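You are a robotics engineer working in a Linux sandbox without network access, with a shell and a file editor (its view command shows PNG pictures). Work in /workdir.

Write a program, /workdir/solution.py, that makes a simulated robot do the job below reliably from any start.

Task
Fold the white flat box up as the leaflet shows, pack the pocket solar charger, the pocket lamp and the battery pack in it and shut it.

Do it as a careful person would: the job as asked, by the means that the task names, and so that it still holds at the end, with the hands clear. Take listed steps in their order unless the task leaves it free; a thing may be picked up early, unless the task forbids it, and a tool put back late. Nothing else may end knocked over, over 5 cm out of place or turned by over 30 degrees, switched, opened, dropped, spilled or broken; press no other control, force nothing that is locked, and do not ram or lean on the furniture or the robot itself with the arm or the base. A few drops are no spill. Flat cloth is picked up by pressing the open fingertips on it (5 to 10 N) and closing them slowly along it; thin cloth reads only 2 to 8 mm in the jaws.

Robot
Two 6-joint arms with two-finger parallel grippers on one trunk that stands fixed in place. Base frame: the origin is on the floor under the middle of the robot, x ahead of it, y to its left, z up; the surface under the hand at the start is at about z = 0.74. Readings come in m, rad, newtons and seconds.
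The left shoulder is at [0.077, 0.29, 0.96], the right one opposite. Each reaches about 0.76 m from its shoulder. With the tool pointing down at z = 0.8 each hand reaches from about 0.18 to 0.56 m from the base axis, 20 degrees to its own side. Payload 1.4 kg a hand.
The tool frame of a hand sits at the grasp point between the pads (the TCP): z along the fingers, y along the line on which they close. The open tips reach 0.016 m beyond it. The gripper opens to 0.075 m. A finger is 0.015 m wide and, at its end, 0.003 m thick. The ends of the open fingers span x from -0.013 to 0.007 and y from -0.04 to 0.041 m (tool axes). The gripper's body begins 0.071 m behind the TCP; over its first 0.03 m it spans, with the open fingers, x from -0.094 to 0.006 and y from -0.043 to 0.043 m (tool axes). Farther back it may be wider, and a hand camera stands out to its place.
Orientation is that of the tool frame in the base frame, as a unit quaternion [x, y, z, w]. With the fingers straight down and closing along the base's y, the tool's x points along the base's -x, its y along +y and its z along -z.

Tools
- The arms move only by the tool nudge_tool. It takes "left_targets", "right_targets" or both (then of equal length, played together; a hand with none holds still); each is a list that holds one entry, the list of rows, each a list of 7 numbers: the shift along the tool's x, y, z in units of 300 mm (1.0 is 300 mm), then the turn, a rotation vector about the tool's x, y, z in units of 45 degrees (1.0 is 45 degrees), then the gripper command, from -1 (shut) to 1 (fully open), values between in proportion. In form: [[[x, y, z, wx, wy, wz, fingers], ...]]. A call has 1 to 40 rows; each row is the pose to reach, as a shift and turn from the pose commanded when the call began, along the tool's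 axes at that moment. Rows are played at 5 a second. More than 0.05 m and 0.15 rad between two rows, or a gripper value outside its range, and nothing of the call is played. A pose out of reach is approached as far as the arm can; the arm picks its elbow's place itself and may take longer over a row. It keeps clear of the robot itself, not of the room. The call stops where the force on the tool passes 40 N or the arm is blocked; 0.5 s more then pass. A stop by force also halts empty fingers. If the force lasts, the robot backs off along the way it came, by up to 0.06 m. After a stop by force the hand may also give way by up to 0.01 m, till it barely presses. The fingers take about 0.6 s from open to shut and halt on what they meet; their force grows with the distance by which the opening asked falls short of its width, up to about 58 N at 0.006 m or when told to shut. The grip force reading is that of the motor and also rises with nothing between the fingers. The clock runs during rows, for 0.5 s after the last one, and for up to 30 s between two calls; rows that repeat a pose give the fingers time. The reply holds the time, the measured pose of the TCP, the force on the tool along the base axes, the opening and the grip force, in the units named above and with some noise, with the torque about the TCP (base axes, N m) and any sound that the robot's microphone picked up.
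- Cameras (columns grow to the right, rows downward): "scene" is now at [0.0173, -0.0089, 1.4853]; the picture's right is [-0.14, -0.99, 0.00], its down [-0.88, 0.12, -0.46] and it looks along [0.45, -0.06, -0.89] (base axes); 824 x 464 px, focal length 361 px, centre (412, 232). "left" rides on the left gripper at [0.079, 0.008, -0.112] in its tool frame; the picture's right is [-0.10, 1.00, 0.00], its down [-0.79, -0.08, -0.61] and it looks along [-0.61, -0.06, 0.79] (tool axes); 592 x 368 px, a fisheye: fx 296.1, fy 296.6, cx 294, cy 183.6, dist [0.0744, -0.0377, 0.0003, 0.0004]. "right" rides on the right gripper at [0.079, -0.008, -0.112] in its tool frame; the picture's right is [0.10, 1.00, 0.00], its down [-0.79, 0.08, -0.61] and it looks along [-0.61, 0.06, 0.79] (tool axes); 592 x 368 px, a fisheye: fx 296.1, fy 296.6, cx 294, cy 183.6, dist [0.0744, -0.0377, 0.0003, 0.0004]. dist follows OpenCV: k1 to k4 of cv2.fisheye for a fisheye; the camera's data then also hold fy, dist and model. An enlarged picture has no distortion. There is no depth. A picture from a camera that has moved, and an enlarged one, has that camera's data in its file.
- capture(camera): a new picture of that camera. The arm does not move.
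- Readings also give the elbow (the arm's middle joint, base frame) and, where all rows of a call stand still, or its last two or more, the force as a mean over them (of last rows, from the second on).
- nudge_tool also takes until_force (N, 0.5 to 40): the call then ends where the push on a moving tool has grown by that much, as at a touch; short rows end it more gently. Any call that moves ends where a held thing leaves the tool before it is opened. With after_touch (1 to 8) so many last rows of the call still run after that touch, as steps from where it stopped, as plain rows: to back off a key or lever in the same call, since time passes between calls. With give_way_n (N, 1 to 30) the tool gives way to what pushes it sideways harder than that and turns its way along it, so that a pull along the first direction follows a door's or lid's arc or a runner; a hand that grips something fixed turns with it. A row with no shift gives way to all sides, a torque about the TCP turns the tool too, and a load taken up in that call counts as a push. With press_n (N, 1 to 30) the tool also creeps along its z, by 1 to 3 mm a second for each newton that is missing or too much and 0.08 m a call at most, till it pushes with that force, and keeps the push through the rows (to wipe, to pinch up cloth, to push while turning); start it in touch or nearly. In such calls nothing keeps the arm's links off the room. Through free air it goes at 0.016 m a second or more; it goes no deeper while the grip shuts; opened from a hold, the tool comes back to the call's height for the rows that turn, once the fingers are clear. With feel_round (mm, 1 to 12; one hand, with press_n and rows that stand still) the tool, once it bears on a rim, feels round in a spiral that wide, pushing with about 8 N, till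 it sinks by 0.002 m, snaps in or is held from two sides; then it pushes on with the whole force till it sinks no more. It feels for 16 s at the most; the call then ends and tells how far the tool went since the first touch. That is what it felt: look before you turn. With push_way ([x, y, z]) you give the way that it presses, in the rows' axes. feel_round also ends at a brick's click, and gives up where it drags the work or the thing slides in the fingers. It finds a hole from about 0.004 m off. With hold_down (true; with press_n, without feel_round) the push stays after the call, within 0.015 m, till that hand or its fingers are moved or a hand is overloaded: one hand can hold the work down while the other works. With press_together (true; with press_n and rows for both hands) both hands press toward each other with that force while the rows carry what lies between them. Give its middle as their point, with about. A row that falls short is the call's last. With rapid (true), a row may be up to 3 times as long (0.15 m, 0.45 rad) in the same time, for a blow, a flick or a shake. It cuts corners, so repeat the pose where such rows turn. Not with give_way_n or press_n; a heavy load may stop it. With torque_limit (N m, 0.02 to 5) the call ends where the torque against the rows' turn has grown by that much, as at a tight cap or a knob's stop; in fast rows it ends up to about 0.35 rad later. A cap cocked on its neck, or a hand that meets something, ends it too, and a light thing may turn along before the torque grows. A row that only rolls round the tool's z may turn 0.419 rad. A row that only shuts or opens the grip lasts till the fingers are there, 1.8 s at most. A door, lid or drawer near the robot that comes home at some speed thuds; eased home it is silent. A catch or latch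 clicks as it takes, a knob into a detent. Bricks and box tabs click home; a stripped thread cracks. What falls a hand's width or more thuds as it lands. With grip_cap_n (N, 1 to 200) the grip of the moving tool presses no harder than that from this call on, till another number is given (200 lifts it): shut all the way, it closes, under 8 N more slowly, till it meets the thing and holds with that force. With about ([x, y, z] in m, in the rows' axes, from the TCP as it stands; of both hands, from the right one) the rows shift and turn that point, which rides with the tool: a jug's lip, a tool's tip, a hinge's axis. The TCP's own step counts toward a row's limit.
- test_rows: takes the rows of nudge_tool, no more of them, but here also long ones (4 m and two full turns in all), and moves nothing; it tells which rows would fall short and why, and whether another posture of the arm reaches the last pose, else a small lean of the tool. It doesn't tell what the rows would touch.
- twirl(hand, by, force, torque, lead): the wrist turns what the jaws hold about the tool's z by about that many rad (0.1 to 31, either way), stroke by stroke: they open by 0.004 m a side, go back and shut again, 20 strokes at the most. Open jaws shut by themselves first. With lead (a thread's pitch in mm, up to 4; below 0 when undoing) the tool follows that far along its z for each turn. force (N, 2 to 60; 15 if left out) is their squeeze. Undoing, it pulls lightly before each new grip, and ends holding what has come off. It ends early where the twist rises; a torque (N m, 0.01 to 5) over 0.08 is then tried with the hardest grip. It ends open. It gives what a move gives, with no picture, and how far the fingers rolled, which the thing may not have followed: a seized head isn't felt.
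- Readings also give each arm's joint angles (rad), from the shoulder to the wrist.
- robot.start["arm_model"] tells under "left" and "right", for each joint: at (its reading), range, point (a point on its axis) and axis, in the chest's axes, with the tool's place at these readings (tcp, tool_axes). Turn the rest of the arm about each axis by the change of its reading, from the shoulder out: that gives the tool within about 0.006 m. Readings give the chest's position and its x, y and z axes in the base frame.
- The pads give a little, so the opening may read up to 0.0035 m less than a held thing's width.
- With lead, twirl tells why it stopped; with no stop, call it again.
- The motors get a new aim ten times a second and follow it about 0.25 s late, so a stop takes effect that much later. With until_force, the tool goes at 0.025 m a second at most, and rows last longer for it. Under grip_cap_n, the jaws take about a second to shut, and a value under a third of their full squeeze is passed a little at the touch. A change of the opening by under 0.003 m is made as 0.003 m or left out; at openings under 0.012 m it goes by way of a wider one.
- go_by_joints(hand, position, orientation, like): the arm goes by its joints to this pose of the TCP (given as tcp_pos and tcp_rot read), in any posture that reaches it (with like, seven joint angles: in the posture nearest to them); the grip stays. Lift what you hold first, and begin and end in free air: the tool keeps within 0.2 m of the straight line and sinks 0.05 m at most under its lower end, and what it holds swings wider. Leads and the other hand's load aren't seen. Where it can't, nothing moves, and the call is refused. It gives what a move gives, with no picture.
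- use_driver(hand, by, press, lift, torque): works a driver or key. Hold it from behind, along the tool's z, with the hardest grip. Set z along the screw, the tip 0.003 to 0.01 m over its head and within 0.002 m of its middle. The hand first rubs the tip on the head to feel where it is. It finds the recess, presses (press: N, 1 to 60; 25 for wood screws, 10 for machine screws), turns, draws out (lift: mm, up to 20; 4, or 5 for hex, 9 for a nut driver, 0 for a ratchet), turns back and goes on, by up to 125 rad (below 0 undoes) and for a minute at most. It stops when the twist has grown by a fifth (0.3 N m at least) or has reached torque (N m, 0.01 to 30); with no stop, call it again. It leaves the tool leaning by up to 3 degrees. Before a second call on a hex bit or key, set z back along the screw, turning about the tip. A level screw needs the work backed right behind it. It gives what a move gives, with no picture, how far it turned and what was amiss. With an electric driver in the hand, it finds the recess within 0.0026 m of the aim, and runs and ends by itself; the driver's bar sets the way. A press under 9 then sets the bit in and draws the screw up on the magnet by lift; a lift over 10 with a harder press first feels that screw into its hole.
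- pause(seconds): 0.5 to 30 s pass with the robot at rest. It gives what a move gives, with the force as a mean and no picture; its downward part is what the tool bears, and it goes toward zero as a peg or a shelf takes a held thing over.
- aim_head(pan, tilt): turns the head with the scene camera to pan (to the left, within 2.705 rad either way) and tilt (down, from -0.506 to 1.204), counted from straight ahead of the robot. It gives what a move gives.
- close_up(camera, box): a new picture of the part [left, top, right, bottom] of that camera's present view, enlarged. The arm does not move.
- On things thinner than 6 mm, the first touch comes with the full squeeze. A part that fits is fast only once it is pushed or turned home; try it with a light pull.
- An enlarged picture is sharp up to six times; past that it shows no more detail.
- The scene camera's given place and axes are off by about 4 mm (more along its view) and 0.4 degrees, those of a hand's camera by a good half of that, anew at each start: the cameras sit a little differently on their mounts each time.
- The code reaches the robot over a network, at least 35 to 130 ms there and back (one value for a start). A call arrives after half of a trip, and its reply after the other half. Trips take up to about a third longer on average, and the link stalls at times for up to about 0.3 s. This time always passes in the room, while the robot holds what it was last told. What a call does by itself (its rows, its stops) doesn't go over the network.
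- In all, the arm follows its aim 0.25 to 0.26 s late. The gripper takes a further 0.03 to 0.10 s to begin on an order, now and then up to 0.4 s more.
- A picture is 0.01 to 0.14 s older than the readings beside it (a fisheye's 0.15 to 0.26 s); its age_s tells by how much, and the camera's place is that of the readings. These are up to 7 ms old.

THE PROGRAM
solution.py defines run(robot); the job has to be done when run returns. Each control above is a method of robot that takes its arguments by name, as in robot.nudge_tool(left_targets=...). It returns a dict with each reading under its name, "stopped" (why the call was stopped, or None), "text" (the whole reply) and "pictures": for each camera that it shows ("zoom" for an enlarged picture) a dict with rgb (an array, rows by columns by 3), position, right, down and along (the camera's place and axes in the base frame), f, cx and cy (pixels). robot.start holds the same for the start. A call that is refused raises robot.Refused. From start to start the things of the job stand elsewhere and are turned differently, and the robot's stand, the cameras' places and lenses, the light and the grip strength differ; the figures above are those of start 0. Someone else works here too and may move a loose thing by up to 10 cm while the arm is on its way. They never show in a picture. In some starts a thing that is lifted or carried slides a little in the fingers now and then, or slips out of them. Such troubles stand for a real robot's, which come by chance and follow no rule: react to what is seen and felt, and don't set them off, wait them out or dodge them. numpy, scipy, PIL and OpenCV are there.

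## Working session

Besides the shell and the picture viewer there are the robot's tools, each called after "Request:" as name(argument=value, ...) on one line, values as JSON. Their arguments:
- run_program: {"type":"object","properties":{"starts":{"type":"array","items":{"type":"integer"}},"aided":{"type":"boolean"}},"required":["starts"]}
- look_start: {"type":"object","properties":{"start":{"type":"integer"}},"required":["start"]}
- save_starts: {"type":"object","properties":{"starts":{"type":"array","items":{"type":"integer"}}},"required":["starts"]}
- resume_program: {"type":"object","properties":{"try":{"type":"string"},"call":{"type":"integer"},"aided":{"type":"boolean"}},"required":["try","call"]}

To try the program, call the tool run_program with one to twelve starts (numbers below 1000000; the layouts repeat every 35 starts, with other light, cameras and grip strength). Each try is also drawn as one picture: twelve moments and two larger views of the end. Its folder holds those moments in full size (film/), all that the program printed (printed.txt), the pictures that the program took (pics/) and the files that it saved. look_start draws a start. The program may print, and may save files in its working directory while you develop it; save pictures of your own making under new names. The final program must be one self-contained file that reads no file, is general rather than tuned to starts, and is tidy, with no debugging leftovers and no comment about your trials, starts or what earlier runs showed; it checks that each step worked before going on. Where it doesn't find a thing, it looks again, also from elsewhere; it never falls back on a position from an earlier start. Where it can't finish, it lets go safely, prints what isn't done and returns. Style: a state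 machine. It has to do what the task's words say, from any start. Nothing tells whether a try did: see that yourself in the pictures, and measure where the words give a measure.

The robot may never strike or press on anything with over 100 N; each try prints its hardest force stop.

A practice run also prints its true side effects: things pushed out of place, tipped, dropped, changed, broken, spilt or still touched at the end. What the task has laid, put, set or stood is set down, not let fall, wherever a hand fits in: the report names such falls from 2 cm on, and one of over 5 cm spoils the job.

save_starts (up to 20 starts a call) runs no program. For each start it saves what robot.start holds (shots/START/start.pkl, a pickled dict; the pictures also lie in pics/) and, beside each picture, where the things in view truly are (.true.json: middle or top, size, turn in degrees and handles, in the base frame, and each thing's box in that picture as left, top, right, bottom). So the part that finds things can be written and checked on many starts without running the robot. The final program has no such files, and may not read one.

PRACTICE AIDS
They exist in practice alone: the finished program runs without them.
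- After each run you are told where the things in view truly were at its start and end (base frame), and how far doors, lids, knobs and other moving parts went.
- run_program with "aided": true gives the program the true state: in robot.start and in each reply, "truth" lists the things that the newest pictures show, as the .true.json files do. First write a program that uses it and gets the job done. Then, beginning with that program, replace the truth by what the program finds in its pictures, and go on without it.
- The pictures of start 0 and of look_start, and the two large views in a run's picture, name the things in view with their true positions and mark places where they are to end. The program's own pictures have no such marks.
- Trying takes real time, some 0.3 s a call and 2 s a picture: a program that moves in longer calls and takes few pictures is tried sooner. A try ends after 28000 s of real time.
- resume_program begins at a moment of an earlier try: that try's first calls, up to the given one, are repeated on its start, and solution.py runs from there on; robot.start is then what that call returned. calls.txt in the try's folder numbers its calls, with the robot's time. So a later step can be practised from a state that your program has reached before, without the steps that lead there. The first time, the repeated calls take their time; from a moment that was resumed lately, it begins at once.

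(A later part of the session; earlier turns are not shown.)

```bash
cd /workdir; cat > solution.py <<'E'
import numpy as np
from PIL import Image
def run(robot):
    s=robot.start
    print([k for k in s])
    print([m for m in dir(robot) if not m.startswith('_')])
    # lift and spread the hands
    n=8
    r=robot.nudge_tool(left_targets=[[[0.05*k/n/0.3,0.2*k/n/0.3,0,0,0,0,1] for k in range(1,n+1)]], right_targets=[[[0.15*k/n/0.3,-0.28*k/n/0.3,0,0,0,0,1] for k in range(1,n+1)]])
    print(r['text']); print(list(r['pictures']))
    r=robot.capture(camera='scene')
    print(r['text'])
    r=robot.close_up(camera='scene',box=[470,10,750,175])
    print(r['text'])
    r=robot.close_up(camera='scene',box=[320,130,560,310])
    print({k:v for k,v in r['pictures']['zoom'].items() if k!='rgb'}, r['pictures']['zoom']['rgb'].shape)
    print(r.get('truth'))
E
```

```text
(no output)
```

Request:
run_program(starts=[0], aided=true)

```text
start 0: the program ran to its end; ended at 2 s after 4 calls; force stops 0; side effects: none; picture: runs/003_start0/film.png
truly, at the start (base frame, m): white flat box middle [0.402, -0.12, 0.741], turned -92.0 degrees; pocket solar charger middle [0.283, 0.058, 0.748], turned -95.0 degrees; white flat box inside top [0.403, -0.12, 0.743], turned -92.0 degrees; pocket lamp middle [0.39, 0.094, 0.749], turned -91.0 degrees; battery pack middle [0.571, 0.057, 0.749], turned -32.0 degrees; white flat box right front ear middle [0.315, -0.235, 0.741], turned to -0.0 degrees (shut 90.0, open 0.0); white flat box right side middle [0.397, -0.239, 0.741], turned to 0.0 degrees (shut 90.0, open 0.0); white flat box front wall middle [0.322, -0.116, 0.741], turned to -0.0 degrees (shut 90.0, open 0.0); white flat box wall top middle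 [0.297, -0.115, 0.741], turned to -0.0 degrees (shut 90.0, open 0.0); white flat box inner wall middle [0.271, -0.114, 0.741], turned to -0.0 degrees (shut 90.0, open 0.0); white flat box right back ear middle [0.475, -0.242, 0.741], turned to 0.0 degrees (shut 90.0, open 0.0); white flat box back wall middle [0.481, -0.123, 0.741], turned to -0.0 degrees (shut 90.0, open 0.0); white flat box left front ear middle [0.325, 0.003, 0.741], turned to -0.0 degrees (shut 90.0, open 0.0); white flat box left side middle [0.407, -0.001, 0.741], turned to 0.0 degrees (shut 90.0, open 0.0); white flat box right lid wing middle [0.553, -0.234, 0.741], turned to 0.0 degrees (shut 90.0, open 0.0); white flat box lid middle [0.555, -0.126, 0.741], turned to -0.0 degrees (shut 90.0, open 0.0)
truly, at the end (base frame, m): white flat box middle [0.402, -0.12, 0.741], turned -92.0 degrees; pocket solar charger middle [0.283, 0.058, 0.748], turned -95.0 degrees; white flat box inside top [0.403, -0.12, 0.743], turned -92.0 degrees; pocket lamp middle [0.39, 0.094, 0.749], turned -91.0 degrees; battery pack middle [0.571, 0.057, 0.749], turned -32.0 degrees; white flat box right front ear middle [0.315, -0.235, 0.741], turned to -0.0 degrees (shut 90.0, open 0.0); white flat box right side middle [0.397, -0.239, 0.741], turned to 0.0 degrees (shut 90.0, open 0.0); white flat box left front ear middle [0.325, 0.003, 0.741], turned to -0.0 degrees (shut 90.0, open 0.0); white flat box right back ear middle [0.475, -0.242, 0.741], turned to 0.0 degrees (shut 90.0, open 0.0); white flat box inner wall middle [0.271, -0.114, 0.741], turned to -0.0 degrees (shut 90.0, open 0.0); red plug middle [0.277, -0.832, 0.746], turned 0.0 degrees; white flat box wall top middle [0.297, -0.115, 0.741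], turned to -0.0 degrees (shut 90.0, open 0.0); white flat box front wall middle [0.322, -0.116, 0.741], turned to -0.0 degrees (shut 90.0, open 0.0); white flat box left side middle [0.407, -0.001, 0.741], turned to 0.0 degrees (shut 90.0, open 0.0); yellow plug middle [0.337, -0.827, 0.746], turned 0.0 degrees
truly, parts that move: white flat box right front ear turns from 90 (shut) to 0 (open) degrees: -0 at the start, -0 to -0 on the way, -0 at the end; white flat box right side turns from 90 (shut) to 0 (open) degrees: 0 at the start, 0 to 0 on the way, 0 at the end; white flat box front wall turns from 90 (shut) to 0 (open) degrees: -0 at the start, -0 to -0 on the way, -0 at the end; white flat box wall top turns from 90 (shut) to 0 (open) degrees: -0 at the start, -0 to -0 on the way, -0 at the end; white flat box inner wall turns from 90 (shut) to 0 (open) degrees: -0 at the start, -0 to -0 on the way, -0 at the end; white flat box right back ear turns from 90 (shut) to 0 (open) degrees: 0 at the start, 0 to 0 on the way, 0 at the end; white flat box back wall turns from 90 (shut) to 0 (open) degrees: -0 at the start, -0 to -0 on the way, -0 at the end; white flat box left front ear turns from 90 (shut) to 0 (open) degrees: -0 at the start, -0 to -0 on the way, -0 at the end
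array([-0.8808,  0.1228, -0.4573]), 'along': array([ 0.4529, -0.0632, -0.8893]), 'f': 931.6, 'cx': 339.8, 'cy': 262.9, 'age_s': 0.095} (464, 824, 3)
[{'name': 'white flat box', 'centre': [0.402, -0.12, 0.741], 'size': [0.193, 0.113, 0.003], 'yaw': -92.0, 'tilt': 0, 'foot_top_z': [0.74, 0.743]}, {'name': 'pocket solar charger', 'centre': [0.283, 0.058, 0.748], 'size': [0.048, 0.07, 0.016], 'yaw': -95.0, 'tilt': 0, 'foot_top_z': [0.74, 0.756]}, {'name': 'white flat box inside', 'top': [0.403, -0.12, 0.743], 'size': [0.166, 0.076], 'yaw': -92.0}, {'name': 'pocket lamp', 'centre': [0.39, 0.094, 0.749], 'size': [0.034, 0.07, 0.018], 'yaw': -91.0, 'tilt': 0, 'foot_top_z': [0.74, 0.758]}, {'name': 'battery pack', 'centre': [0.571, 0.057, 0.749], 'size': [0.038, 0.069, 0.019], 'yaw': -32.0, 'tilt': 0, 'foot_top_z': [0.74, 0.759]}, {'name': 'white flat box right front ear', 'centre': [0.315, -0.235, 0.741], 'handles': [[0.293, -0.23, 0.741]], 'moves': 'turns', 'axis': [0.04, 1.0, 0.0], 'pivot': [0.343, -0.237, 0.741], 'now': -0.0, 'shut_open': [90.0, 0.0]}, {'name': 'white flat box right side', 'centre': [0.397, -0.239, 0.741], 'moves': 'turns', 'axis': [-1.0, 0.04, 0.0], 'pivot': [0.398, -0.216, 0.741], 'now': 0.0, 'shut_open': [90.0, 0.0]}, {'name': 'white flat box left front ear', 'centre': [0.325, 0.003, 0.741], 'handles': [[0.302, -0.006, 0.741]], 'moves': 'turns', 'axis': [0.04, 1.0, 0.0], 'pivot': [0.354, 0.002, 0.741], 'now': -0.0, 'shut_open': [90.0, 0.0]}, {'name': 'white flat box right back ear', 'centre': [0.475, -0.242, 0.741], 'handles': [[0.494, -0.238, 0.741]], 'moves': 'turns', 'axis': [-0.04, -1.0, 0.0], 'pivot': [0.45, -0.242, 0.741], 'now': 0.0, 'shut_open': [90.0, 0.0]}, {'name': 'white flat box inner wall', 'centre': [0.271, -0.114, 0.741], 'handles': [[0.257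, -0.114, 0.741]], 'moves': 'turns', 'axis': [0.04, 1.0, 0.0], 'pivot': [0.293, -0.115, 0.741], 'now': -0.0, 'shut_open': [90.0, 0.0]}, {'name': 'white flat box wall top', 'centre': [0.297, -0.115, 0.741], 'moves': 'turns', 'axis': [0.04, 1.0, 0.0], 'pivot': [0.3, -0.115, 0.741], 'now': -0.0, 'shut_open': [90.0, 0.0]}, {'name': 'white flat box front wall', 'centre': [0.322, -0.116, 0.741], 'moves': 'turns', 'axis': [0.04, 1.0, 0.0], 'pivot': [0.345, -0.117, 0.741], 'now': -0.0, 'shut_open': [90.0, 0.0]}, {'name': 'white flat box left side', 'centre': [0.407, -0.001, 0.741], 'moves': 'turns', 'axis': [1.0, -0.04, 0.0], 'pivot': [0.406, -0.023, 0.741], 'now': 0.0, 'shut_open': [90.0, 0.0]}]
```

```bash
cd /workdir; ls -R runs; cat runs/003_start0/calls.txt; cut -c1-400 runs/003_start0/printed.txt | head -70
```

```text
runs:
003_start0

runs/003_start0:
calls.txt
film
film.png
pics
printed.txt
solution.py

runs/003_start0/film:
00_0s.png
01_0s.png
02_0s.png
03_2s.png
04_2s.png
05_2s.png
06_2s.png
07_2s.png
08_2s.png
09_2s.png
10_2s.png
11_2s.png

runs/003_start0/pics:
000_left.json
000_left.png
000_right.json
000_right.png
000_scene.json
000_scene.png
002_scene.json
002_scene.png
003_zoom.json
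003_zoom.png
004_zoom.json
004_zoom.png
1 2.2 s nudge_tool
2 2.2 s capture
3 2.3 s close_up
4 2.3 s close_up
['stopped', 'text', 'clock', 'left_tcp_pos', 'left_tcp_rot', 'left_ft_force', 'left_wrist_torque', 'left_grip_width', 'left_gripper_force', 'left_joint angles', 'left_elbow', 'right_tcp_pos', 'right_tcp_rot', 'right_ft_force', 'right_wrist_torque', 'right_grip_width', 'right_gripper_force', 'right_joint angles', 'right_elbow', 'chest position', 'chest axes', 'head pan, tilt', 'truth', 'pictures', 
['Refused', 'start']
clock: 2.2
left_tcp_pos: [0.2608, 0.3231, 0.987]
left_tcp_rot: [0.001, 1.0, 0.002, -0.001]
left_ft_force: [1.5, -1.1, 1.1]
left_wrist_torque: [0.01, -0.06, 0.09]
left_grip_width: 0.075
left_gripper_force: 0.0
left_joint angles: [-0.093, -0.098, 0.0, 1.89, 1.349, 1.574, -0.094]
left_elbow: [0.0539, 0.299, 1.2229]
right_tcp_pos: [0.1926, -0.4706, 0.9486]
right_tcp_rot: [0.001, 1.0, 0.002, -0.003]
right_ft_force: [-0.7, 0.5, -0.8]
right_wrist_torque: [-0.02, -0.03, -0.05]
right_grip_width: 0.075
right_gripper_force: 0.0
right_joint angles: [-0.768, -0.086, 0.0, 2.033, 1.201, 1.573, -0.764]
right_elbow: [0.058, -0.298, 1.2231]
left joints allow a turn about the tool's z of: [2.094, -2.269]
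right joints allow a turn about the tool's z of: [3.142, -1.222]
chest position: [-0.0, 0.0001, 0.9599]
chest axes: [[1.0, 0.0, 0.0], [0.0, 1.0, 0.0], [0.0, 0.0, 1.0]]
head pan, tilt: [-0.138, 1.096]
[]
taken
2.81 times; it has an f, cx and cy of its own
{'position': array([ 0.0173, -0.0089,  1.4853]), 'right': array([-0.1381, -0.9904,  0.    ]), 'down': array([-0.8808,  0.1228, -0.4573]), 'along': array([ 0.4529, -0.0632, -0.8893]), 'f': 931.6, 'cx': 339.8, 'cy': 262.9, 'age_s': 0.095} (464, 824, 3)
[{'name': 'white flat box', 'centre': [0.402, -0.12, 0.741], 'size': [0.193, 0.113, 0.003], 'yaw': -92.0, 'tilt': 0, 'foot_top_z': [0.74, 0.743]}, {'name': 'pocket solar charger', 'centre': [0.283, 0.058, 0.748], 'size': [0.048, 0.07, 0.016], 'yaw': -95.0, 'tilt': 0, 'foot_top_z': [0.74, 0.756]}, {'name': 'white flat box inside', 'top': [0.403, -0.12, 0.743], 'size': [0.166, 0.076], 'yaw': -92.0},
```

View /workdir/runs/003_start0/film.png

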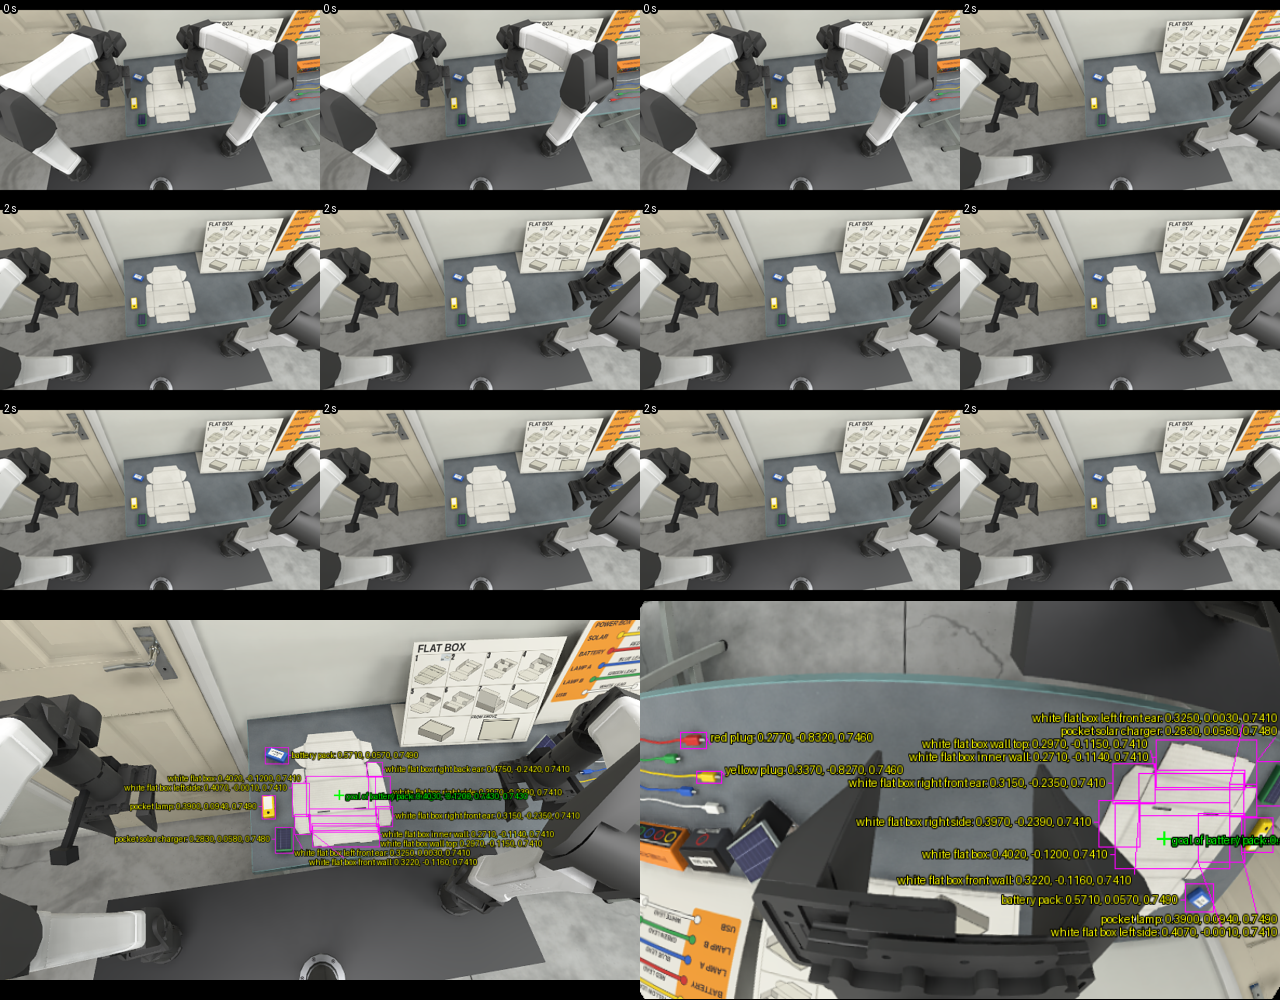

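```bash
cd /workdir; python3 -c "
from PIL import Image
for n in ['003','004']:
    im=Image.open(f'runs/003_start0/pics/{n}_zoom.png'); im.resize((im.width*2,im.height*2),Image.LANCZOS).save(f'pics/z{n}.png')"
```

```text
(no output)
```

View /workdir/pics/z003.png

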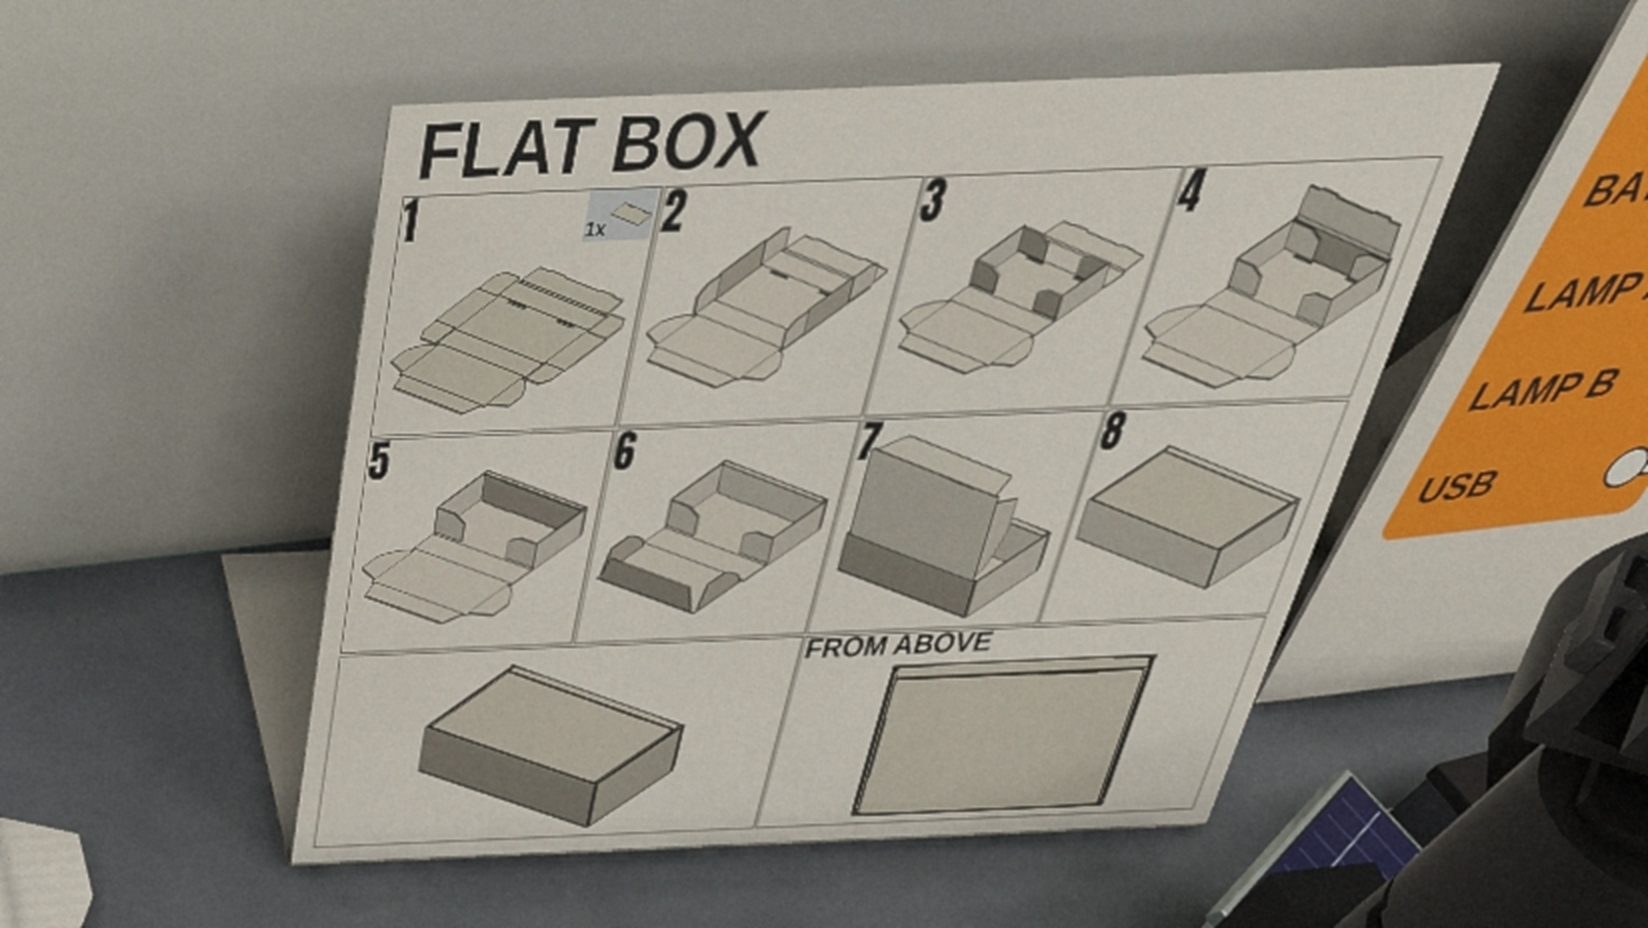

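View /workdir/pics/z004.png

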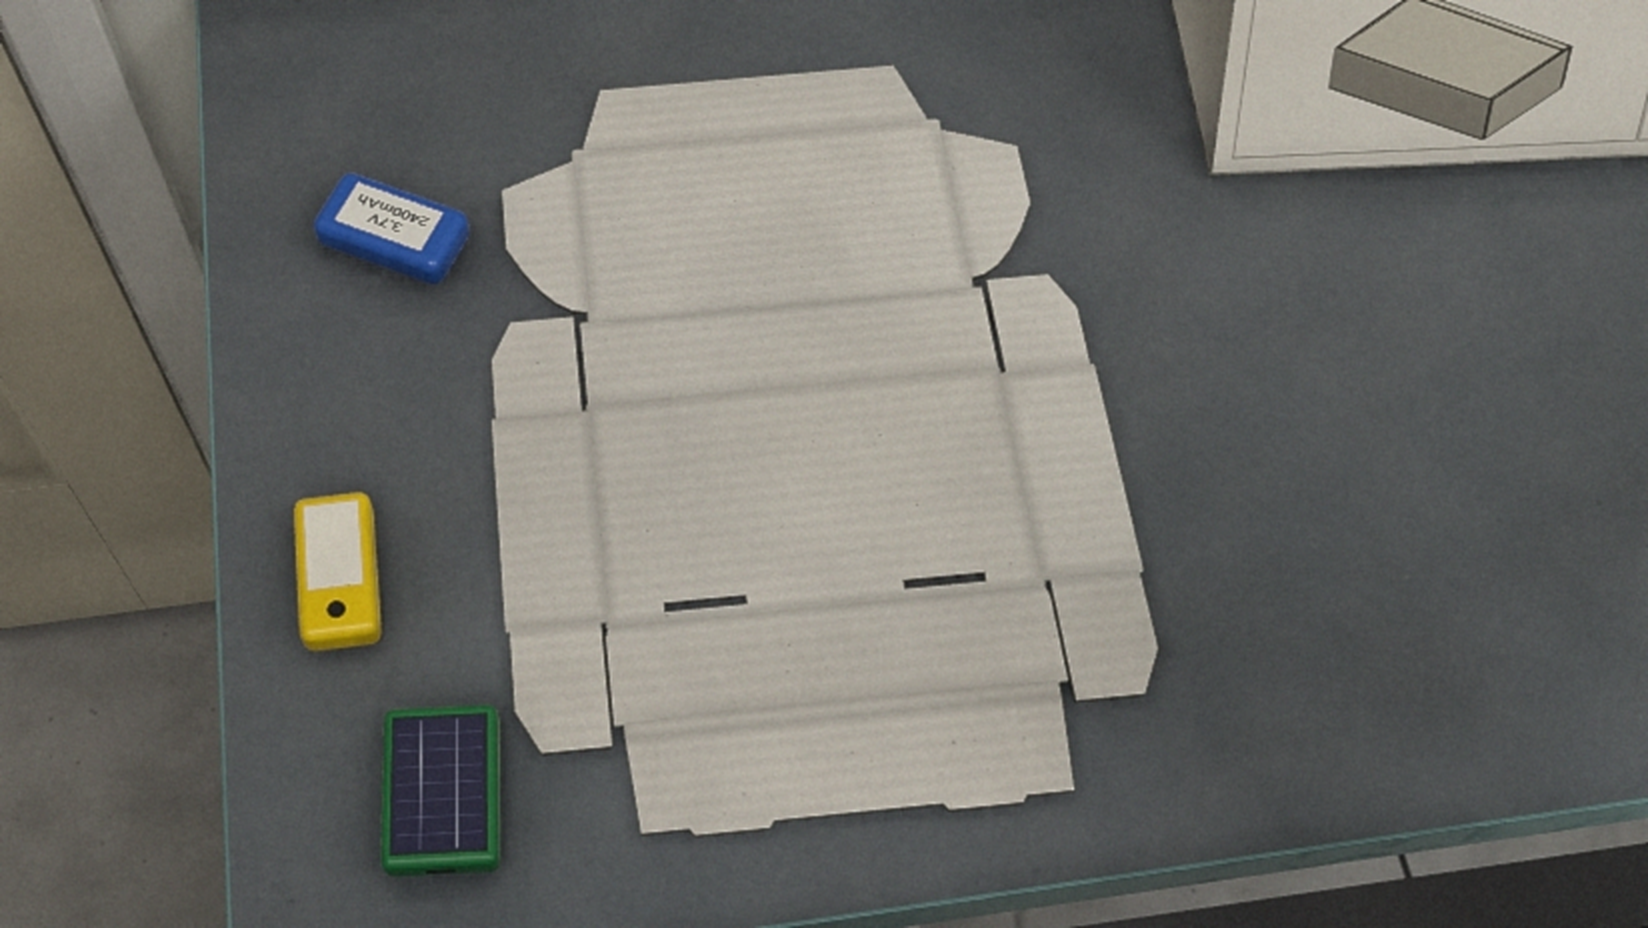

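```bash
mkdir -p /workdir/dev; cd /workdir; cat > dev/lib0.py <<'E'
import numpy as np, cv2, os, sys, time, pickle
from scipy.spatial.transform import Rotation as Rot
np.set_printoptions(precision=4,suppress=True,linewidth=200)
A=np.array
def unit(v): v=A(v,float); return v/np.linalg.norm(v)
def rotv(v): return Rot.from_rotvec(A(v,float)).as_matrix()
def rz(d): return rotv([0,0,np.radians(d)])
def ry(d): return rotv([0,np.radians(d),0])
def rx(d): return rotv([np.radians(d),0,0])
def logr(R): return Rot.from_matrix(R).as_rotvec()
DOWN=np.diag([-1.,1,-1])
class Bot:
    def __init__(s,robot,cmd=None):
        s.r=robot; s.last=robot.start; s.log=[]
        s.cmd={h:s.pose(h) for h in ('left','right')}
        s.grip={h:2*s.last[h+'_grip_width']/0.075-1 for h in ('left','right')}
        for h in s.grip: s.grip[h]=float(np.clip(s.grip[h],-1,1))
        s.truth={}
        s.note(s.last,'start')
    def note(s,r,tag=''):
        if 'left_tcp_pos' in r: s.last=r
        for t in r.get('truth') or []: s.truth[t['name'].replace('white flat box ','')]=t
        d={k:v for k,v in r.items() if k!='pictures'}; d['tag']=tag; d['cmd']=dict(s.cmd)
        s.log.append(d)
        return r
    def save(s): pickle.dump(s.log,open('log.pkl','wb'))
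    def pose(s,h): return A(s.last[h+'_tcp_pos'],float),Rot.from_quat(s.last[h+'_tcp_rot']).as_matrix()
    def force(s,h): return A(s.last[h+'_ft_force'])
    def path(s,h,ways,step,turn):
        p,R=s.cmd[h]; g=s.grip[h]; out=[]
        for w in ways:
            q=p if w[0] is None else A(w[0],float); Q=R if w[1] is None else w[1]
            g2=w[2] if len(w)>2 and w[2] is not None else g
            v=logr(R.T@Q)
            n=max(1,int(np.ceil(max(np.linalg.norm(q-p)/step,np.linalg.norm(v)/turn)-1e-9)))
            for k in range(1,n+1): out.append((p+(q-p)*k/n,R@rotv(v*k/n),g2))
            p,R,g=q,Q,g2
        return out
    def rows(s,h,poses):
        p,R=s.cmd[h]
        return [[*map(float,R.T@(q-p)/0.3),*map(float,logr(R.T@Q)/(np.pi/4)),float(g)] for q,Q,g in poses]
    def go(s,left=None,right=None,step=0.04,turn=0.13,tag='',**kw):
        P={h:s.path(h,w,step,turn) for h,w in (('left',left),('right',right)) if w}
        n=max(map(len,P.values()))
        for h in P: P[h]+= [P[h][-1]]*(n-len(P[h]))
        i=0
        while i<n:
            j=min(n,i+40)
            for h in P:
                for k in range(i,j):
                    if np.linalg.norm(logr(s.cmd[h][1].T@P[h][k][1]))>3.0: j=k; break
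            r=s.r.nudge_tool(**{h+'_targets':[s.rows(h,P[h][i:j])] for h in P},**kw)
            for h in P: s.cmd[h]=P[h][j-1][:2]; s.grip[h]=P[h][j-1][2]
            s.note(r,tag)
            if r['stopped']:
                print('STOP',tag,r['stopped'])
                for h in P: s.cmd[h]=s.pose(h)
                break
            if 'press_n' in kw:
                for h in P:
                    p,R=s.pose(h); c=s.cmd[h][0]
                    s.cmd[h]=(c+R[:,2]*((p-c)@R[:,2]),s.cmd[h][1])
            i=j
        return r
    def show(s,h,tag=''):
        p,R=s.pose(h); c,C=s.cmd[h]
        print(tag,h,'p',p,'err mm',np.round((p-c)*1000,1),'rot',np.round(np.degrees(logr(R@C.T)),1),'F',s.force(h),'w',s.last[h+'_grip_width'])
    def shot(s,cam='scene'): return s.note(s.r.capture(camera=cam),'shot')['pictures'][cam]
    def zoom(s,P,half,ref=None):
        c=ref or s.scene
        d=A(P)-c['position']; z=d@c['along']
        u=c['cx']+c['f']*(d@c['right'])/z; v=c['cy']+c['f']*(d@c['down'])/z
        hh=c['f']*half/z; hw=hh*824/464
        u=np.clip(u,hw,824-hw); v=np.clip(v,hh,464-hh)
        return s.note(s.r.close_up(camera='scene',box=[int(u-hw),int(v-hh),int(u+hw),int(v+hh)]),'zoom')['pictures']['zoom']
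    def angles(s): return {k:t['now'] for k,t in s.truth.items() if 'now' in t}
E
cat > dev/e1.py <<'E'
def run(robot):
    print(os.getcwd(),os.path.exists('/workdir/dev/lib0.py'))
    b=Bot(robot); b.scene=robot.start['pictures']['scene']
    b.go(left=[([0.25,0.35,0.98],DOWN)],right=[([0.22,-0.45,0.95],DOWN)])
    for P in [(0.33,-0.04),(0.33,-0.2),(0.44,-0.04),(0.44,-0.2),(0.57,-0.05),(0.57,-0.2)]:
        b.zoom([*P,0.743],0.09)
    # finger shape, seen from the head
    c=b.scene
    for k,(R,g) in enumerate([(rz(60)@ry(-90)@DOWN,1),(rz(60)@ry(-90)@DOWN,-1),(rz(60)@ry(-90)@DOWN@rz(90),-1),(rz(60)@ry(-90)@DOWN@rz(-90),-1),(rz(60)@ry(-90)@DOWN@rz(-45),1)]):
        P=A([0.32,0.0,1.05])
        r=b.go(right=[(P,R,g)]*3); b.show('right'); print(r['text'] if k==0 else '')
        b.zoom(P-R[:,2]*0.05,0.075)
    b.shot('right')
    b.save()
E
cat dev/lib0.py dev/e1.py > solution.py
```

```text
(no output)
```

Request:
run_program(starts=[0], aided=true)

```text
start 0: the program ran to its end; ended at 21 s after 19 calls; force stops 0; side effects: none; picture: runs/004_start0/film.png
truly, at the start (base frame, m): white flat box middle [0.402, -0.12, 0.741], turned -92.0 degrees; pocket solar charger middle [0.283, 0.058, 0.748], turned -95.0 degrees; white flat box inside top [0.403, -0.12, 0.743], turned -92.0 degrees; pocket lamp middle [0.39, 0.094, 0.749], turned -91.0 degrees; battery pack middle [0.571, 0.057, 0.749], turned -32.0 degrees; white flat box right front ear middle [0.315, -0.235, 0.741], turned to -0.0 degrees (shut 90.0, open 0.0); white flat box right side middle [0.397, -0.239, 0.741], turned to 0.0 degrees (shut 90.0, open 0.0); white flat box front wall middle [0.322, -0.116, 0.741], turned to -0.0 degrees (shut 90.0, open 0.0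); white flat box wall top middle [0.297, -0.115, 0.741], turned to -0.0 degrees (shut 90.0, open 0.0); white flat box inner wall middle [0.271, -0.114, 0.741], turned to -0.0 degrees (shut 90.0, open 0.0); white flat box right back ear middle [0.475, -0.242, 0.741], turned to 0.0 degrees (shut 90.0, open 0.0); white flat box back wall middle [0.481, -0.123, 0.741], turned to -0.0 degrees (shut 90.0, open 0.0); white flat box left front ear middle [0.325, 0.003, 0.741], turned to -0.0 degrees (shut 90.0, open 0.0); white flat box left side middle [0.407, -0.001, 0.741], turned to 0.0 degrees (shut 90.0, open 0.0); white flat box right lid wing middle [0.553, -0.234, 0.741], turned to 0.0 degrees (shut 90.0, open 0.0); white flat box lid middle [0.555, -0.126, 0.741], turned to -0.0 degrees (shut 90.0, open 0.0)
truly, at the end (base frame, m): white flat box middle [0.402, -0.12, 0.741], turned -92.0 degrees; pocket solar charger middle [0.283, 0.058, 0.748], turned -95.0 degrees; white flat box inside top [0.403, -0.12, 0.743], turned -92.0 degrees; pocket lamp middle [0.39, 0.094, 0.749], turned -91.0 degrees; battery pack middle [0.571, 0.057, 0.749], turned -32.0 degrees; white flat box left front ear middle [0.325, 0.003, 0.741], turned to -0.0 degrees (shut 90.0, open 0.0); white flat box left side middle [0.407, -0.001, 0.741], turned to 0.0 degrees (shut 90.0, open 0.0); white flat box front wall middle [0.322, -0.116, 0.741], turned to -0.0 degrees (shut 90.0, open 0.0); white flat box wall top middle [0.297, -0.115, 0.741], turned to -0.0 degrees (shut 90.0, open 0.0); white flat box inner wall middle [0.271, -0.114, 0.741], turned to -0.0 degrees (shut 90.0, open 0.0); white flat box left back ear middle [0.485, -0.004, 0.741], turned to 0.0 degrees (shut 90.0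, open 0.0); white flat box back wall middle [0.481, -0.123, 0.741], turned to -0.0 degrees (shut 90.0, open 0.0); white flat box right front ear middle [0.315, -0.235, 0.741], turned to -0.0 degrees (shut 90.0, open 0.0); white flat box left lid wing middle [0.562, -0.018, 0.741], turned to 0.0 degrees (shut 90.0, open 0.0); white flat box right side middle [0.397, -0.239, 0.741], turned to 0.0 degrees (shut 90.0, open 0.0); white flat box lid middle [0.555, -0.126, 0.741], turned to -0.0 degrees (shut 90.0, open 0.0)
truly, parts that move: white flat box right front ear turns from 90 (shut) to 0 (open) degrees: -0 at the start, -0 to -0 on the way, -0 at the end; white flat box right side turns from 90 (shut) to 0 (open) degrees: 0 at the start, 0 to 0 on the way, 0 at the end; white flat box front wall turns from 90 (shut) to 0 (open) degrees: -0 at the start, -0 to -0 on the way, -0 at the end; white flat box wall top turns from 90 (shut) to 0 (open) degrees: -0 at the start, -0 to -0 on the way, -0 at the end; white flat box inner wall turns from 90 (shut) to 0 (open) degrees: -0 at the start, -0 to -0 on the way, -0 at the end; white flat box right back ear turns from 90 (shut) to 0 (open) degrees: 0 at the start, 0 to 0 on the way, 0 at the end; white flat box back wall turns from 90 (shut) to 0 (open) degrees: -0 at the start, -0 to -0 on the way, -0 at the end; white flat box left front ear turns from 90 (shut) to 0 (open) degrees: -0 at the start, -0 to -0 on the way, -0 at the end
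/workdir/runs/004_start0 True
 right p [ 0.32   -0.0019  1.0475] err mm [ 0.  -1.9 -2.5] rot [-0.2  0.3 -0.3] F [ 0.5 -0.6 -0.6] w 0.075
clock: 6.5
left_tcp_pos: [0.2499, 0.3481, 0.9797]
left_tcp_rot: [-0.001, 1.0, 0.001, -0.004]
left_ft_force: [0.5, -0.6, -0.1]
left_mean force: [0.5, 0.05, 0.17]
left_wrist_torque: [-0.01, -0.02, -0.03]
left_grip_width: 0.075
left_gripper_force: 0.2
left_joint angles: [-0.201, -0.12, 0.0, 1.941, 1.326, 1.576, -0.199]
left_elbow: [0.0489, 0.298, 1.2219]
right_tcp_pos: [0.32, -0.0019, 1.0475]
right_tcp_rot: [-0.352, 0.615, 0.352, 0.611]
right_ft_force: [0.5, -0.6, -0.6]
right_mean force: [-0.1, -0.25, -0.32]
right_wrist_torque: [0.0, -0.02, 0.01]
right_grip_width: 0.075
right_gripper_force: 0.0
right_joint angles: [0.721, -0.318, 0.0, 2.615, -0.721, 1.248, 0.0]
right_elbow: [0.0131, -0.3409, 1.2111]
right joints allow a turn about the tool's z of: [1.92, -1.92]
chest position: [-0.0, 0.0001, 0.9599]
chest axes: [[1.0, 0.0, 0.0], [0.0, 1.0, 0.0], [0.0, 0.0, 1.0]]
head pan, tilt: [-0.138, 1.096]
 right p [ 0.3202 -0.001   1.0492] err mm [ 0.2 -1.  -0.8] rot [ 0.  -0.  -0.1] F [0.7 0.6 0.2] w 0.0

 right p [0.3203 0.0004 1.0512] err mm [0.3 0.4 1.2] rot [ 0.1 -0.3 -0.1] F [0.2 0.6 1. ] w 0.0

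 right p [0.3204 0.0002 1.0513] err mm [0.4 0.2 1.3] rot [0.  0.2 0. ] F [0.2 0.5 0.4] w 0.0

 right p [ 0.3197 -0.0008  1.047 ] err mm [-0.3 -0.8 -3. ] rot [-0.4 -0.1 -0.4] F [ 1.   1.2 -1. ] w 0.0748
```

```bash
cd /workdir; ls runs/004_start0/pics | tr '\n' ' '; cat > dev/mont.py <<'E'
import sys,glob
from PIL import Image, ImageDraw
# usage: mont.py out cols width files...
out,cols,w=sys.argv[1],int(sys.argv[2]),int(sys.argv[3]); fs=sys.argv[4:]
ims=[Image.open(f).convert('RGB') for f in fs]
h=int(w*464/824); rows=(len(ims)+cols-1)//cols
M=Image.new('RGB',(w*cols,h*rows))
for k,(f,im) in enumerate(zip(fs,ims)):
    s=min(w/im.width,h/im.height); im=im.resize((int(im.width*s),int(im.height*s)),Image.LANCZOS)
    ImageDraw.Draw(im).text((3,3),f.split('/')[-1][:-4],fill=(255,255,0))
    M.paste(im,((k%cols)*w,(k//cols)*h))
M.save(out)
E
python3 dev/mont.py pics/a.png 2 824 $(ls runs/004_start0/pics/*zoom.png | tail -5) $(ls runs/004_start0/pics/*right.png | tail -1)
```

```text
000_left.json 000_left.png 000_right.json 000_right.png 000_scene.json 000_scene.png 002_zoom.json 002_zoom.png 003_zoom.json 003_zoom.png 004_zoom.json 004_zoom.png 005_zoom.json 005_zoom.png 006_zoom.json 006_zoom.png 007_zoom.json 007_zoom.png 010_zoom.json 010_zoom.png 012_zoom.json 012_zoom.png 015_zoom.json 015_zoom.png 019_zoom.json 019_zoom.png 021_zoom.json 021_zoom.png 022_right.json 022_right.png 
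```

View /workdir/pics/a.png

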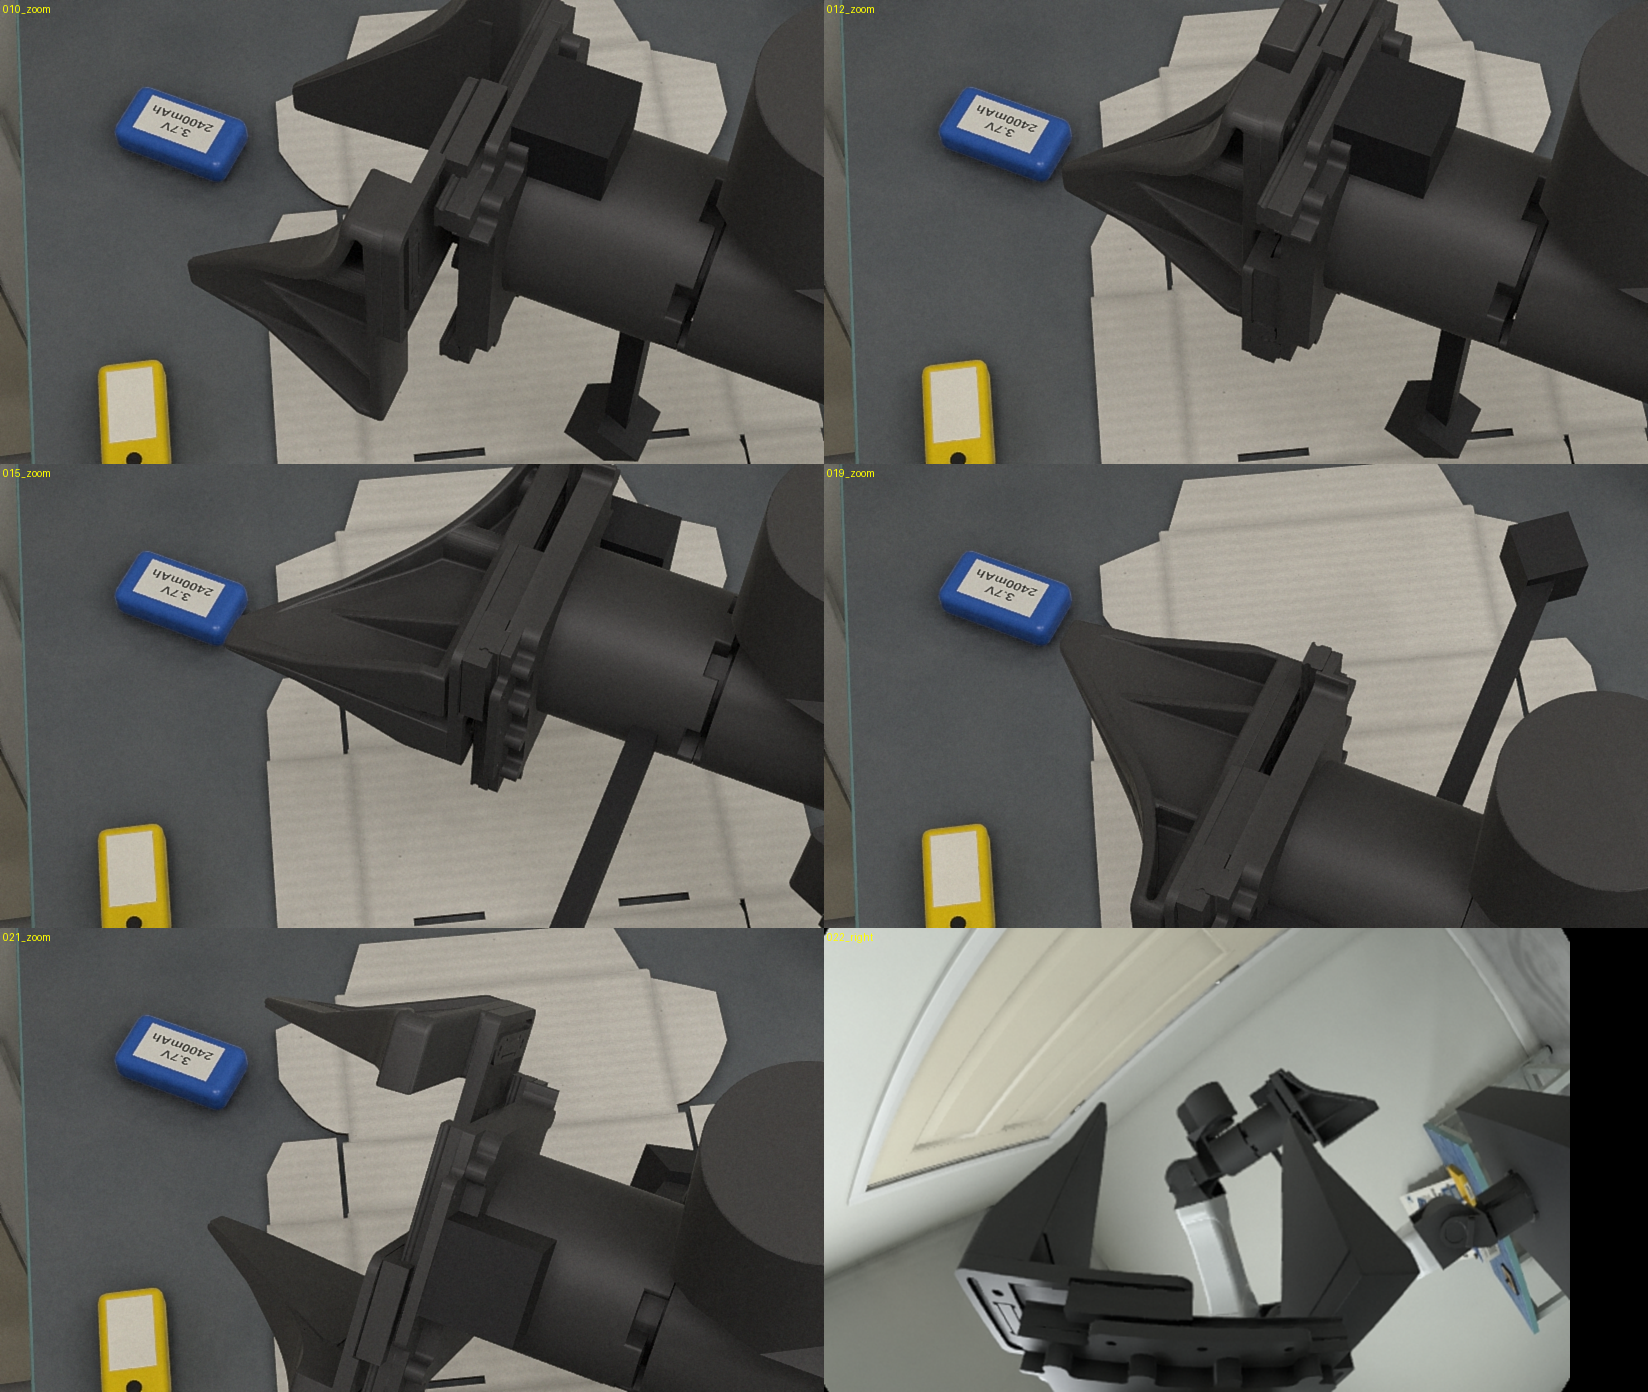

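```bash
cd /workdir; cat > dev/rect.py <<'E'
import json,cv2,numpy as np,sys
sys.path.insert(0,'/workdir/dev')
from lib0 import *
def load(f):
    c=json.load(open(f[:-4]+'.json')); c={k:(A(v) if isinstance(v,list) else v) for k,v in c.items()}
    c['rgb']=cv2.imread(f)[:,:,::-1].copy(); return c
def project(c,P):
    d=A(P)-c['position']; x=d@c['right']; y=d@c['down']; z=d@c['along']
    if c.get('model')=='fisheye':
        r=np.hypot(x,y); t=np.arctan2(r,z); k=c['dist']; t2=t*t
        s=t*(1+t2*(k[0]+t2*(k[1]+t2*(k[2]+t2*k[3]))))/np.maximum(r,1e-9)
        return np.stack([c['cx']+c['f']*x*s,c['cy']+c['fy']*y*s],-1)
    return np.stack([c['cx']+c['f']*x/z,c['cy']+c['f']*y/z],-1)
if __name__=='__main__':
    S=0.00025; yaw=-2.3; C=A([0.402,-0.12,0.743])
    us=np.arange(0.27,-0.18,-S); vs=np.arange(0.16,-0.16,-S)
    U,V=np.meshgrid(us,vs,indexing='ij'); P=C+np.stack([U,V,0*U],-1)@rz(yaw).T
    acc=np.zeros(U.shape+(3,)); w=np.zeros(U.shape)
    for n in range(2,8):
        c=load(f'runs/004_start0/pics/00{n}_zoom.png'); uv=(project(c,P)-0.5).astype(np.float32)
        im=cv2.remap(c['rgb'],uv[...,0],uv[...,1],cv2.INTER_LINEAR)
        m=(uv[...,0]>1)&(uv[...,0]<822)&(uv[...,1]>1)&(uv[...,1]<462)
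        acc+=im*m[...,None]; w+=m
    im=(acc/np.maximum(w,1)[...,None]).astype(np.uint8)
    cv2.imwrite('pics/rect.png',im[:,:,::-1])
    g=im.min(2); m=(g>125).astype(np.uint8)
    cs,hh=cv2.findContours(m,cv2.RETR_CCOMP,cv2.CHAIN_APPROX_NONE)
    for c in cs:
        if cv2.contourArea(c)>1200:
            p=cv2.approxPolyDP(c,2.5,True)[:,0]
            print(cv2.contourArea(c),[(round(float(us[b])*1000,1),round(float(vs[a])*1000,1)) for a,b in p])
    prof=im[:,540:740].mean((1,2)); prof=cv2.GaussianBlur(prof[:,None],(1,0),sigmaX=1,sigmaY=4)[:,0]
    print([(round(us[i]*1000,1),int(prof[i])) for i in range(20,len(us)-20) if prof[i]==prof[i-14:i+15].min() and 120<prof[i]<np.median(prof[max(0,i-60):i+60])-4])
    for a,b in [(1000,1150),(400,500)]:
        prof=im[a:b].mean((0,2)); prof=cv2.GaussianBlur(prof[:,None],(1,0),sigmaX=1,sigmaY=4)[:,0]
        print([(round(vs[i]*1000,1),int(prof[i])) for i in range(20,len(vs)-20) if prof[i]==prof[i-14:i+15].min() and 120<prof[i]<np.median(prof[max(0,i-60):i+60])-4])
E
python3 dev/rect.py; python3 - <<'E'
import json,numpy as np
seen={}
for i in range(40):
    T={}
    for c in ['scene','left','right']:
        for t in json.load(open(f'/workdir/shots/{i}/pics/000_{c}.true.json'))['things']: T[t['name']]=t
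    b=T['white flat box']
    # yaw from all centres
    ax=[t for n,t in T.items() if n in('white flat box lid','white flat box back wall','white flat box lid flap','white flat box inner wall')]
    t=max(ax,key=lambda t:np.linalg.norm(np.array(t['centre'])-b['centre'])); v=np.array(t['centre'])-b['centre']
    if 'inner' in t['name']: v=-v
    a=np.arctan2(v[1],v[0]); R=np.array([[np.cos(a),np.sin(a),0],[-np.sin(a),np.cos(a),0],[0,0,1]])
    for n,t in T.items():
        if 'pivot' in t:
            f=lambda p:(R@(np.array(p)-b['centre']))*1000
            seen.setdefault(n,[]).append(np.r_[f(t['centre']),f(t['pivot']),R@t['axis'],f(t['handles'][0]) if 'handles' in t else [0,0,0]])
np.set_printoptions(precision=1,suppress=True,linewidth=200)
for n,v in seen.items(): print(n[15:],len(v),np.mean(v,0))
E
```

```text
1542683.0 [(244.3, -76.8), (242.8, 73.5), (206.5, 85.0), (205.8, 85.7), (206.0, 89.7), (204.8, 91.0), (199.0, 91.0), (184.5, 126.7), (149.3, 126.5), (134.3, 118.7), (124.0, 112.0), (115.3, 103.7), (111.0, 97.0), (109.5, 90.2), (103.5, 90.0), (102.8, 94.0), (57.8, 93.7), (54.0, 94.5), (54.8, 97.7), (106.8, 98.0), (106.5, 127.2), (86.8, 137.0), (54.5, 136.7), (53.8, 138.7), (-52.7, 138.2), (-53.2, 136.5), (-91.0, 136.2), (-110.2, 126.2), (-110.2, 97.0), (-52.7, 97.2), (-52.5, 94.5), (-53.2, 93.7), (-54.5, 94.2), (-55.5, 93.5), (-60.5, 95.0), (-101.0, 94.7), (-101.0, 91.0), (-101.7, 90.5), (-149.5, 87.5), (-149.2, 68.0), (-152.2, 65.7), (-152.2, 35.2), (-149.2, 32.7), (-148.7, -38.3), (-151.7, -40.5), (-151.5, -71.5), (-148.5, -73.8), (-148.5, -93.3), (-111.7, -96.0), (-99.7, -95.8), (-99.7, -100.0), (-98.5, -100.5), (-60.0, -100.5), (-54.5, -98.5), (-51.0, -99.8), (-51.2, -102.5), (-108.7, -102.8), (-108.7, -132.0), (-90.2, -141.5), (-54.5, -141.8), (-54.0, -140.8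), (-51.5, -141.8), (-50.5, -143.8), (56.0, -143.5), (56.8, -141.5), (89.3, -141.5), (108.8, -131.5), (108.5, -102.3), (57.0, -102.3), (55.8, -101.5), (55.8, -99.3), (59.3, -98.3), (104.3, -98.3), (105.3, -94.3), (111.3, -94.8), (112.8, -101.5), (117.3, -108.3), (126.0, -116.3), (137.3, -123.5), (152.0, -130.8), (186.5, -130.8), (200.8, -94.5), (207.0, -94.3), (208.3, -88.5)]
3020.5 [(-46.0, 32.0), (-50.7, 32.2), (-51.0, 68.7), (-50.2, 69.2), (-45.7, 68.7)]
3076.0 [(-45.0, -74.3), (-50.0, -73.8), (-50.0, -37.0), (-45.5, -37.0), (-45.0, -37.8)]
[(np.float64(205.8), 150), (np.float64(103.0), 144), (np.float64(58.0), 146), (np.float64(-55.0), 147), (np.float64(-99.2), 146), (np.float64(-106.7), 147)]
[(np.float64(93.7), 144), (np.float64(-98.5), 144)]
[(np.float64(89.7), 147), (np.float64(-94.0), 153)]
right front ear 37 [ -81.7 -119.     0.   -53.3 -119.7    0.    -0.     1.     0.  -104.  -114.8    0. ]
right side 38 [   0.  -119.1    0.    -0.   -96.5    0.    -1.    -0.     0.     0.     0.     0. ]
front wall 40 [-79.3   0.    0.  -56.6   0.1   0.   -0.    1.    0.    0.    0.    0. ]
wall top 38 [-105.2    0.     0.  -101.6    0.1    0.    -0.     1.     0.     0.     0.     0. ]
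inner wall 36 [-130.7    0.1    0.  -108.4    0.     0.    -0.     1.     0.  -144.8    0.     0. ]
right back ear 36 [  78.7 -118.9    0.    53.2 -119.7    0.     0.    -1.     0.    97.6 -114.7    0. ]
back wall 40 [79.2  0.2  0.  56.6  0.1  0.   0.  -1.   0.   0.   0.   0. ]
left front ear 28 [ -81.9  119.2    0.   -53.1  119.8    0.    -0.     1.     0.  -104.2  109.8    0. ]
left side 33 [ -0.1 119.3   0.    0.   96.6   0.    1.    0.    0.    0.    0.    0. ]
right lid wing 24 [ 155.9 -108.     0.   153.4  -91.8    0.    -1.    -0.     0.   166.4 -120.8    0. ]
lid 31 [153.3  -0.1   0.  101.6   0.1   0.    0.   -1.    0.    0.    0.    0. ]
left back ear 30 [ 78.6 119.    0.   53.1 119.8   0.    0.   -1.    0.   97.7 110.    0. ]
left lid wing 14 [155.8 108.    0.  153.2  92.    0.    1.   -0.    0.  166.2 120.9   0. ]
lid flap 15 [223.   -0.    0.  204.6   0.    0.   -0.   -1.    0.  233.6  -0.    0. ]
```

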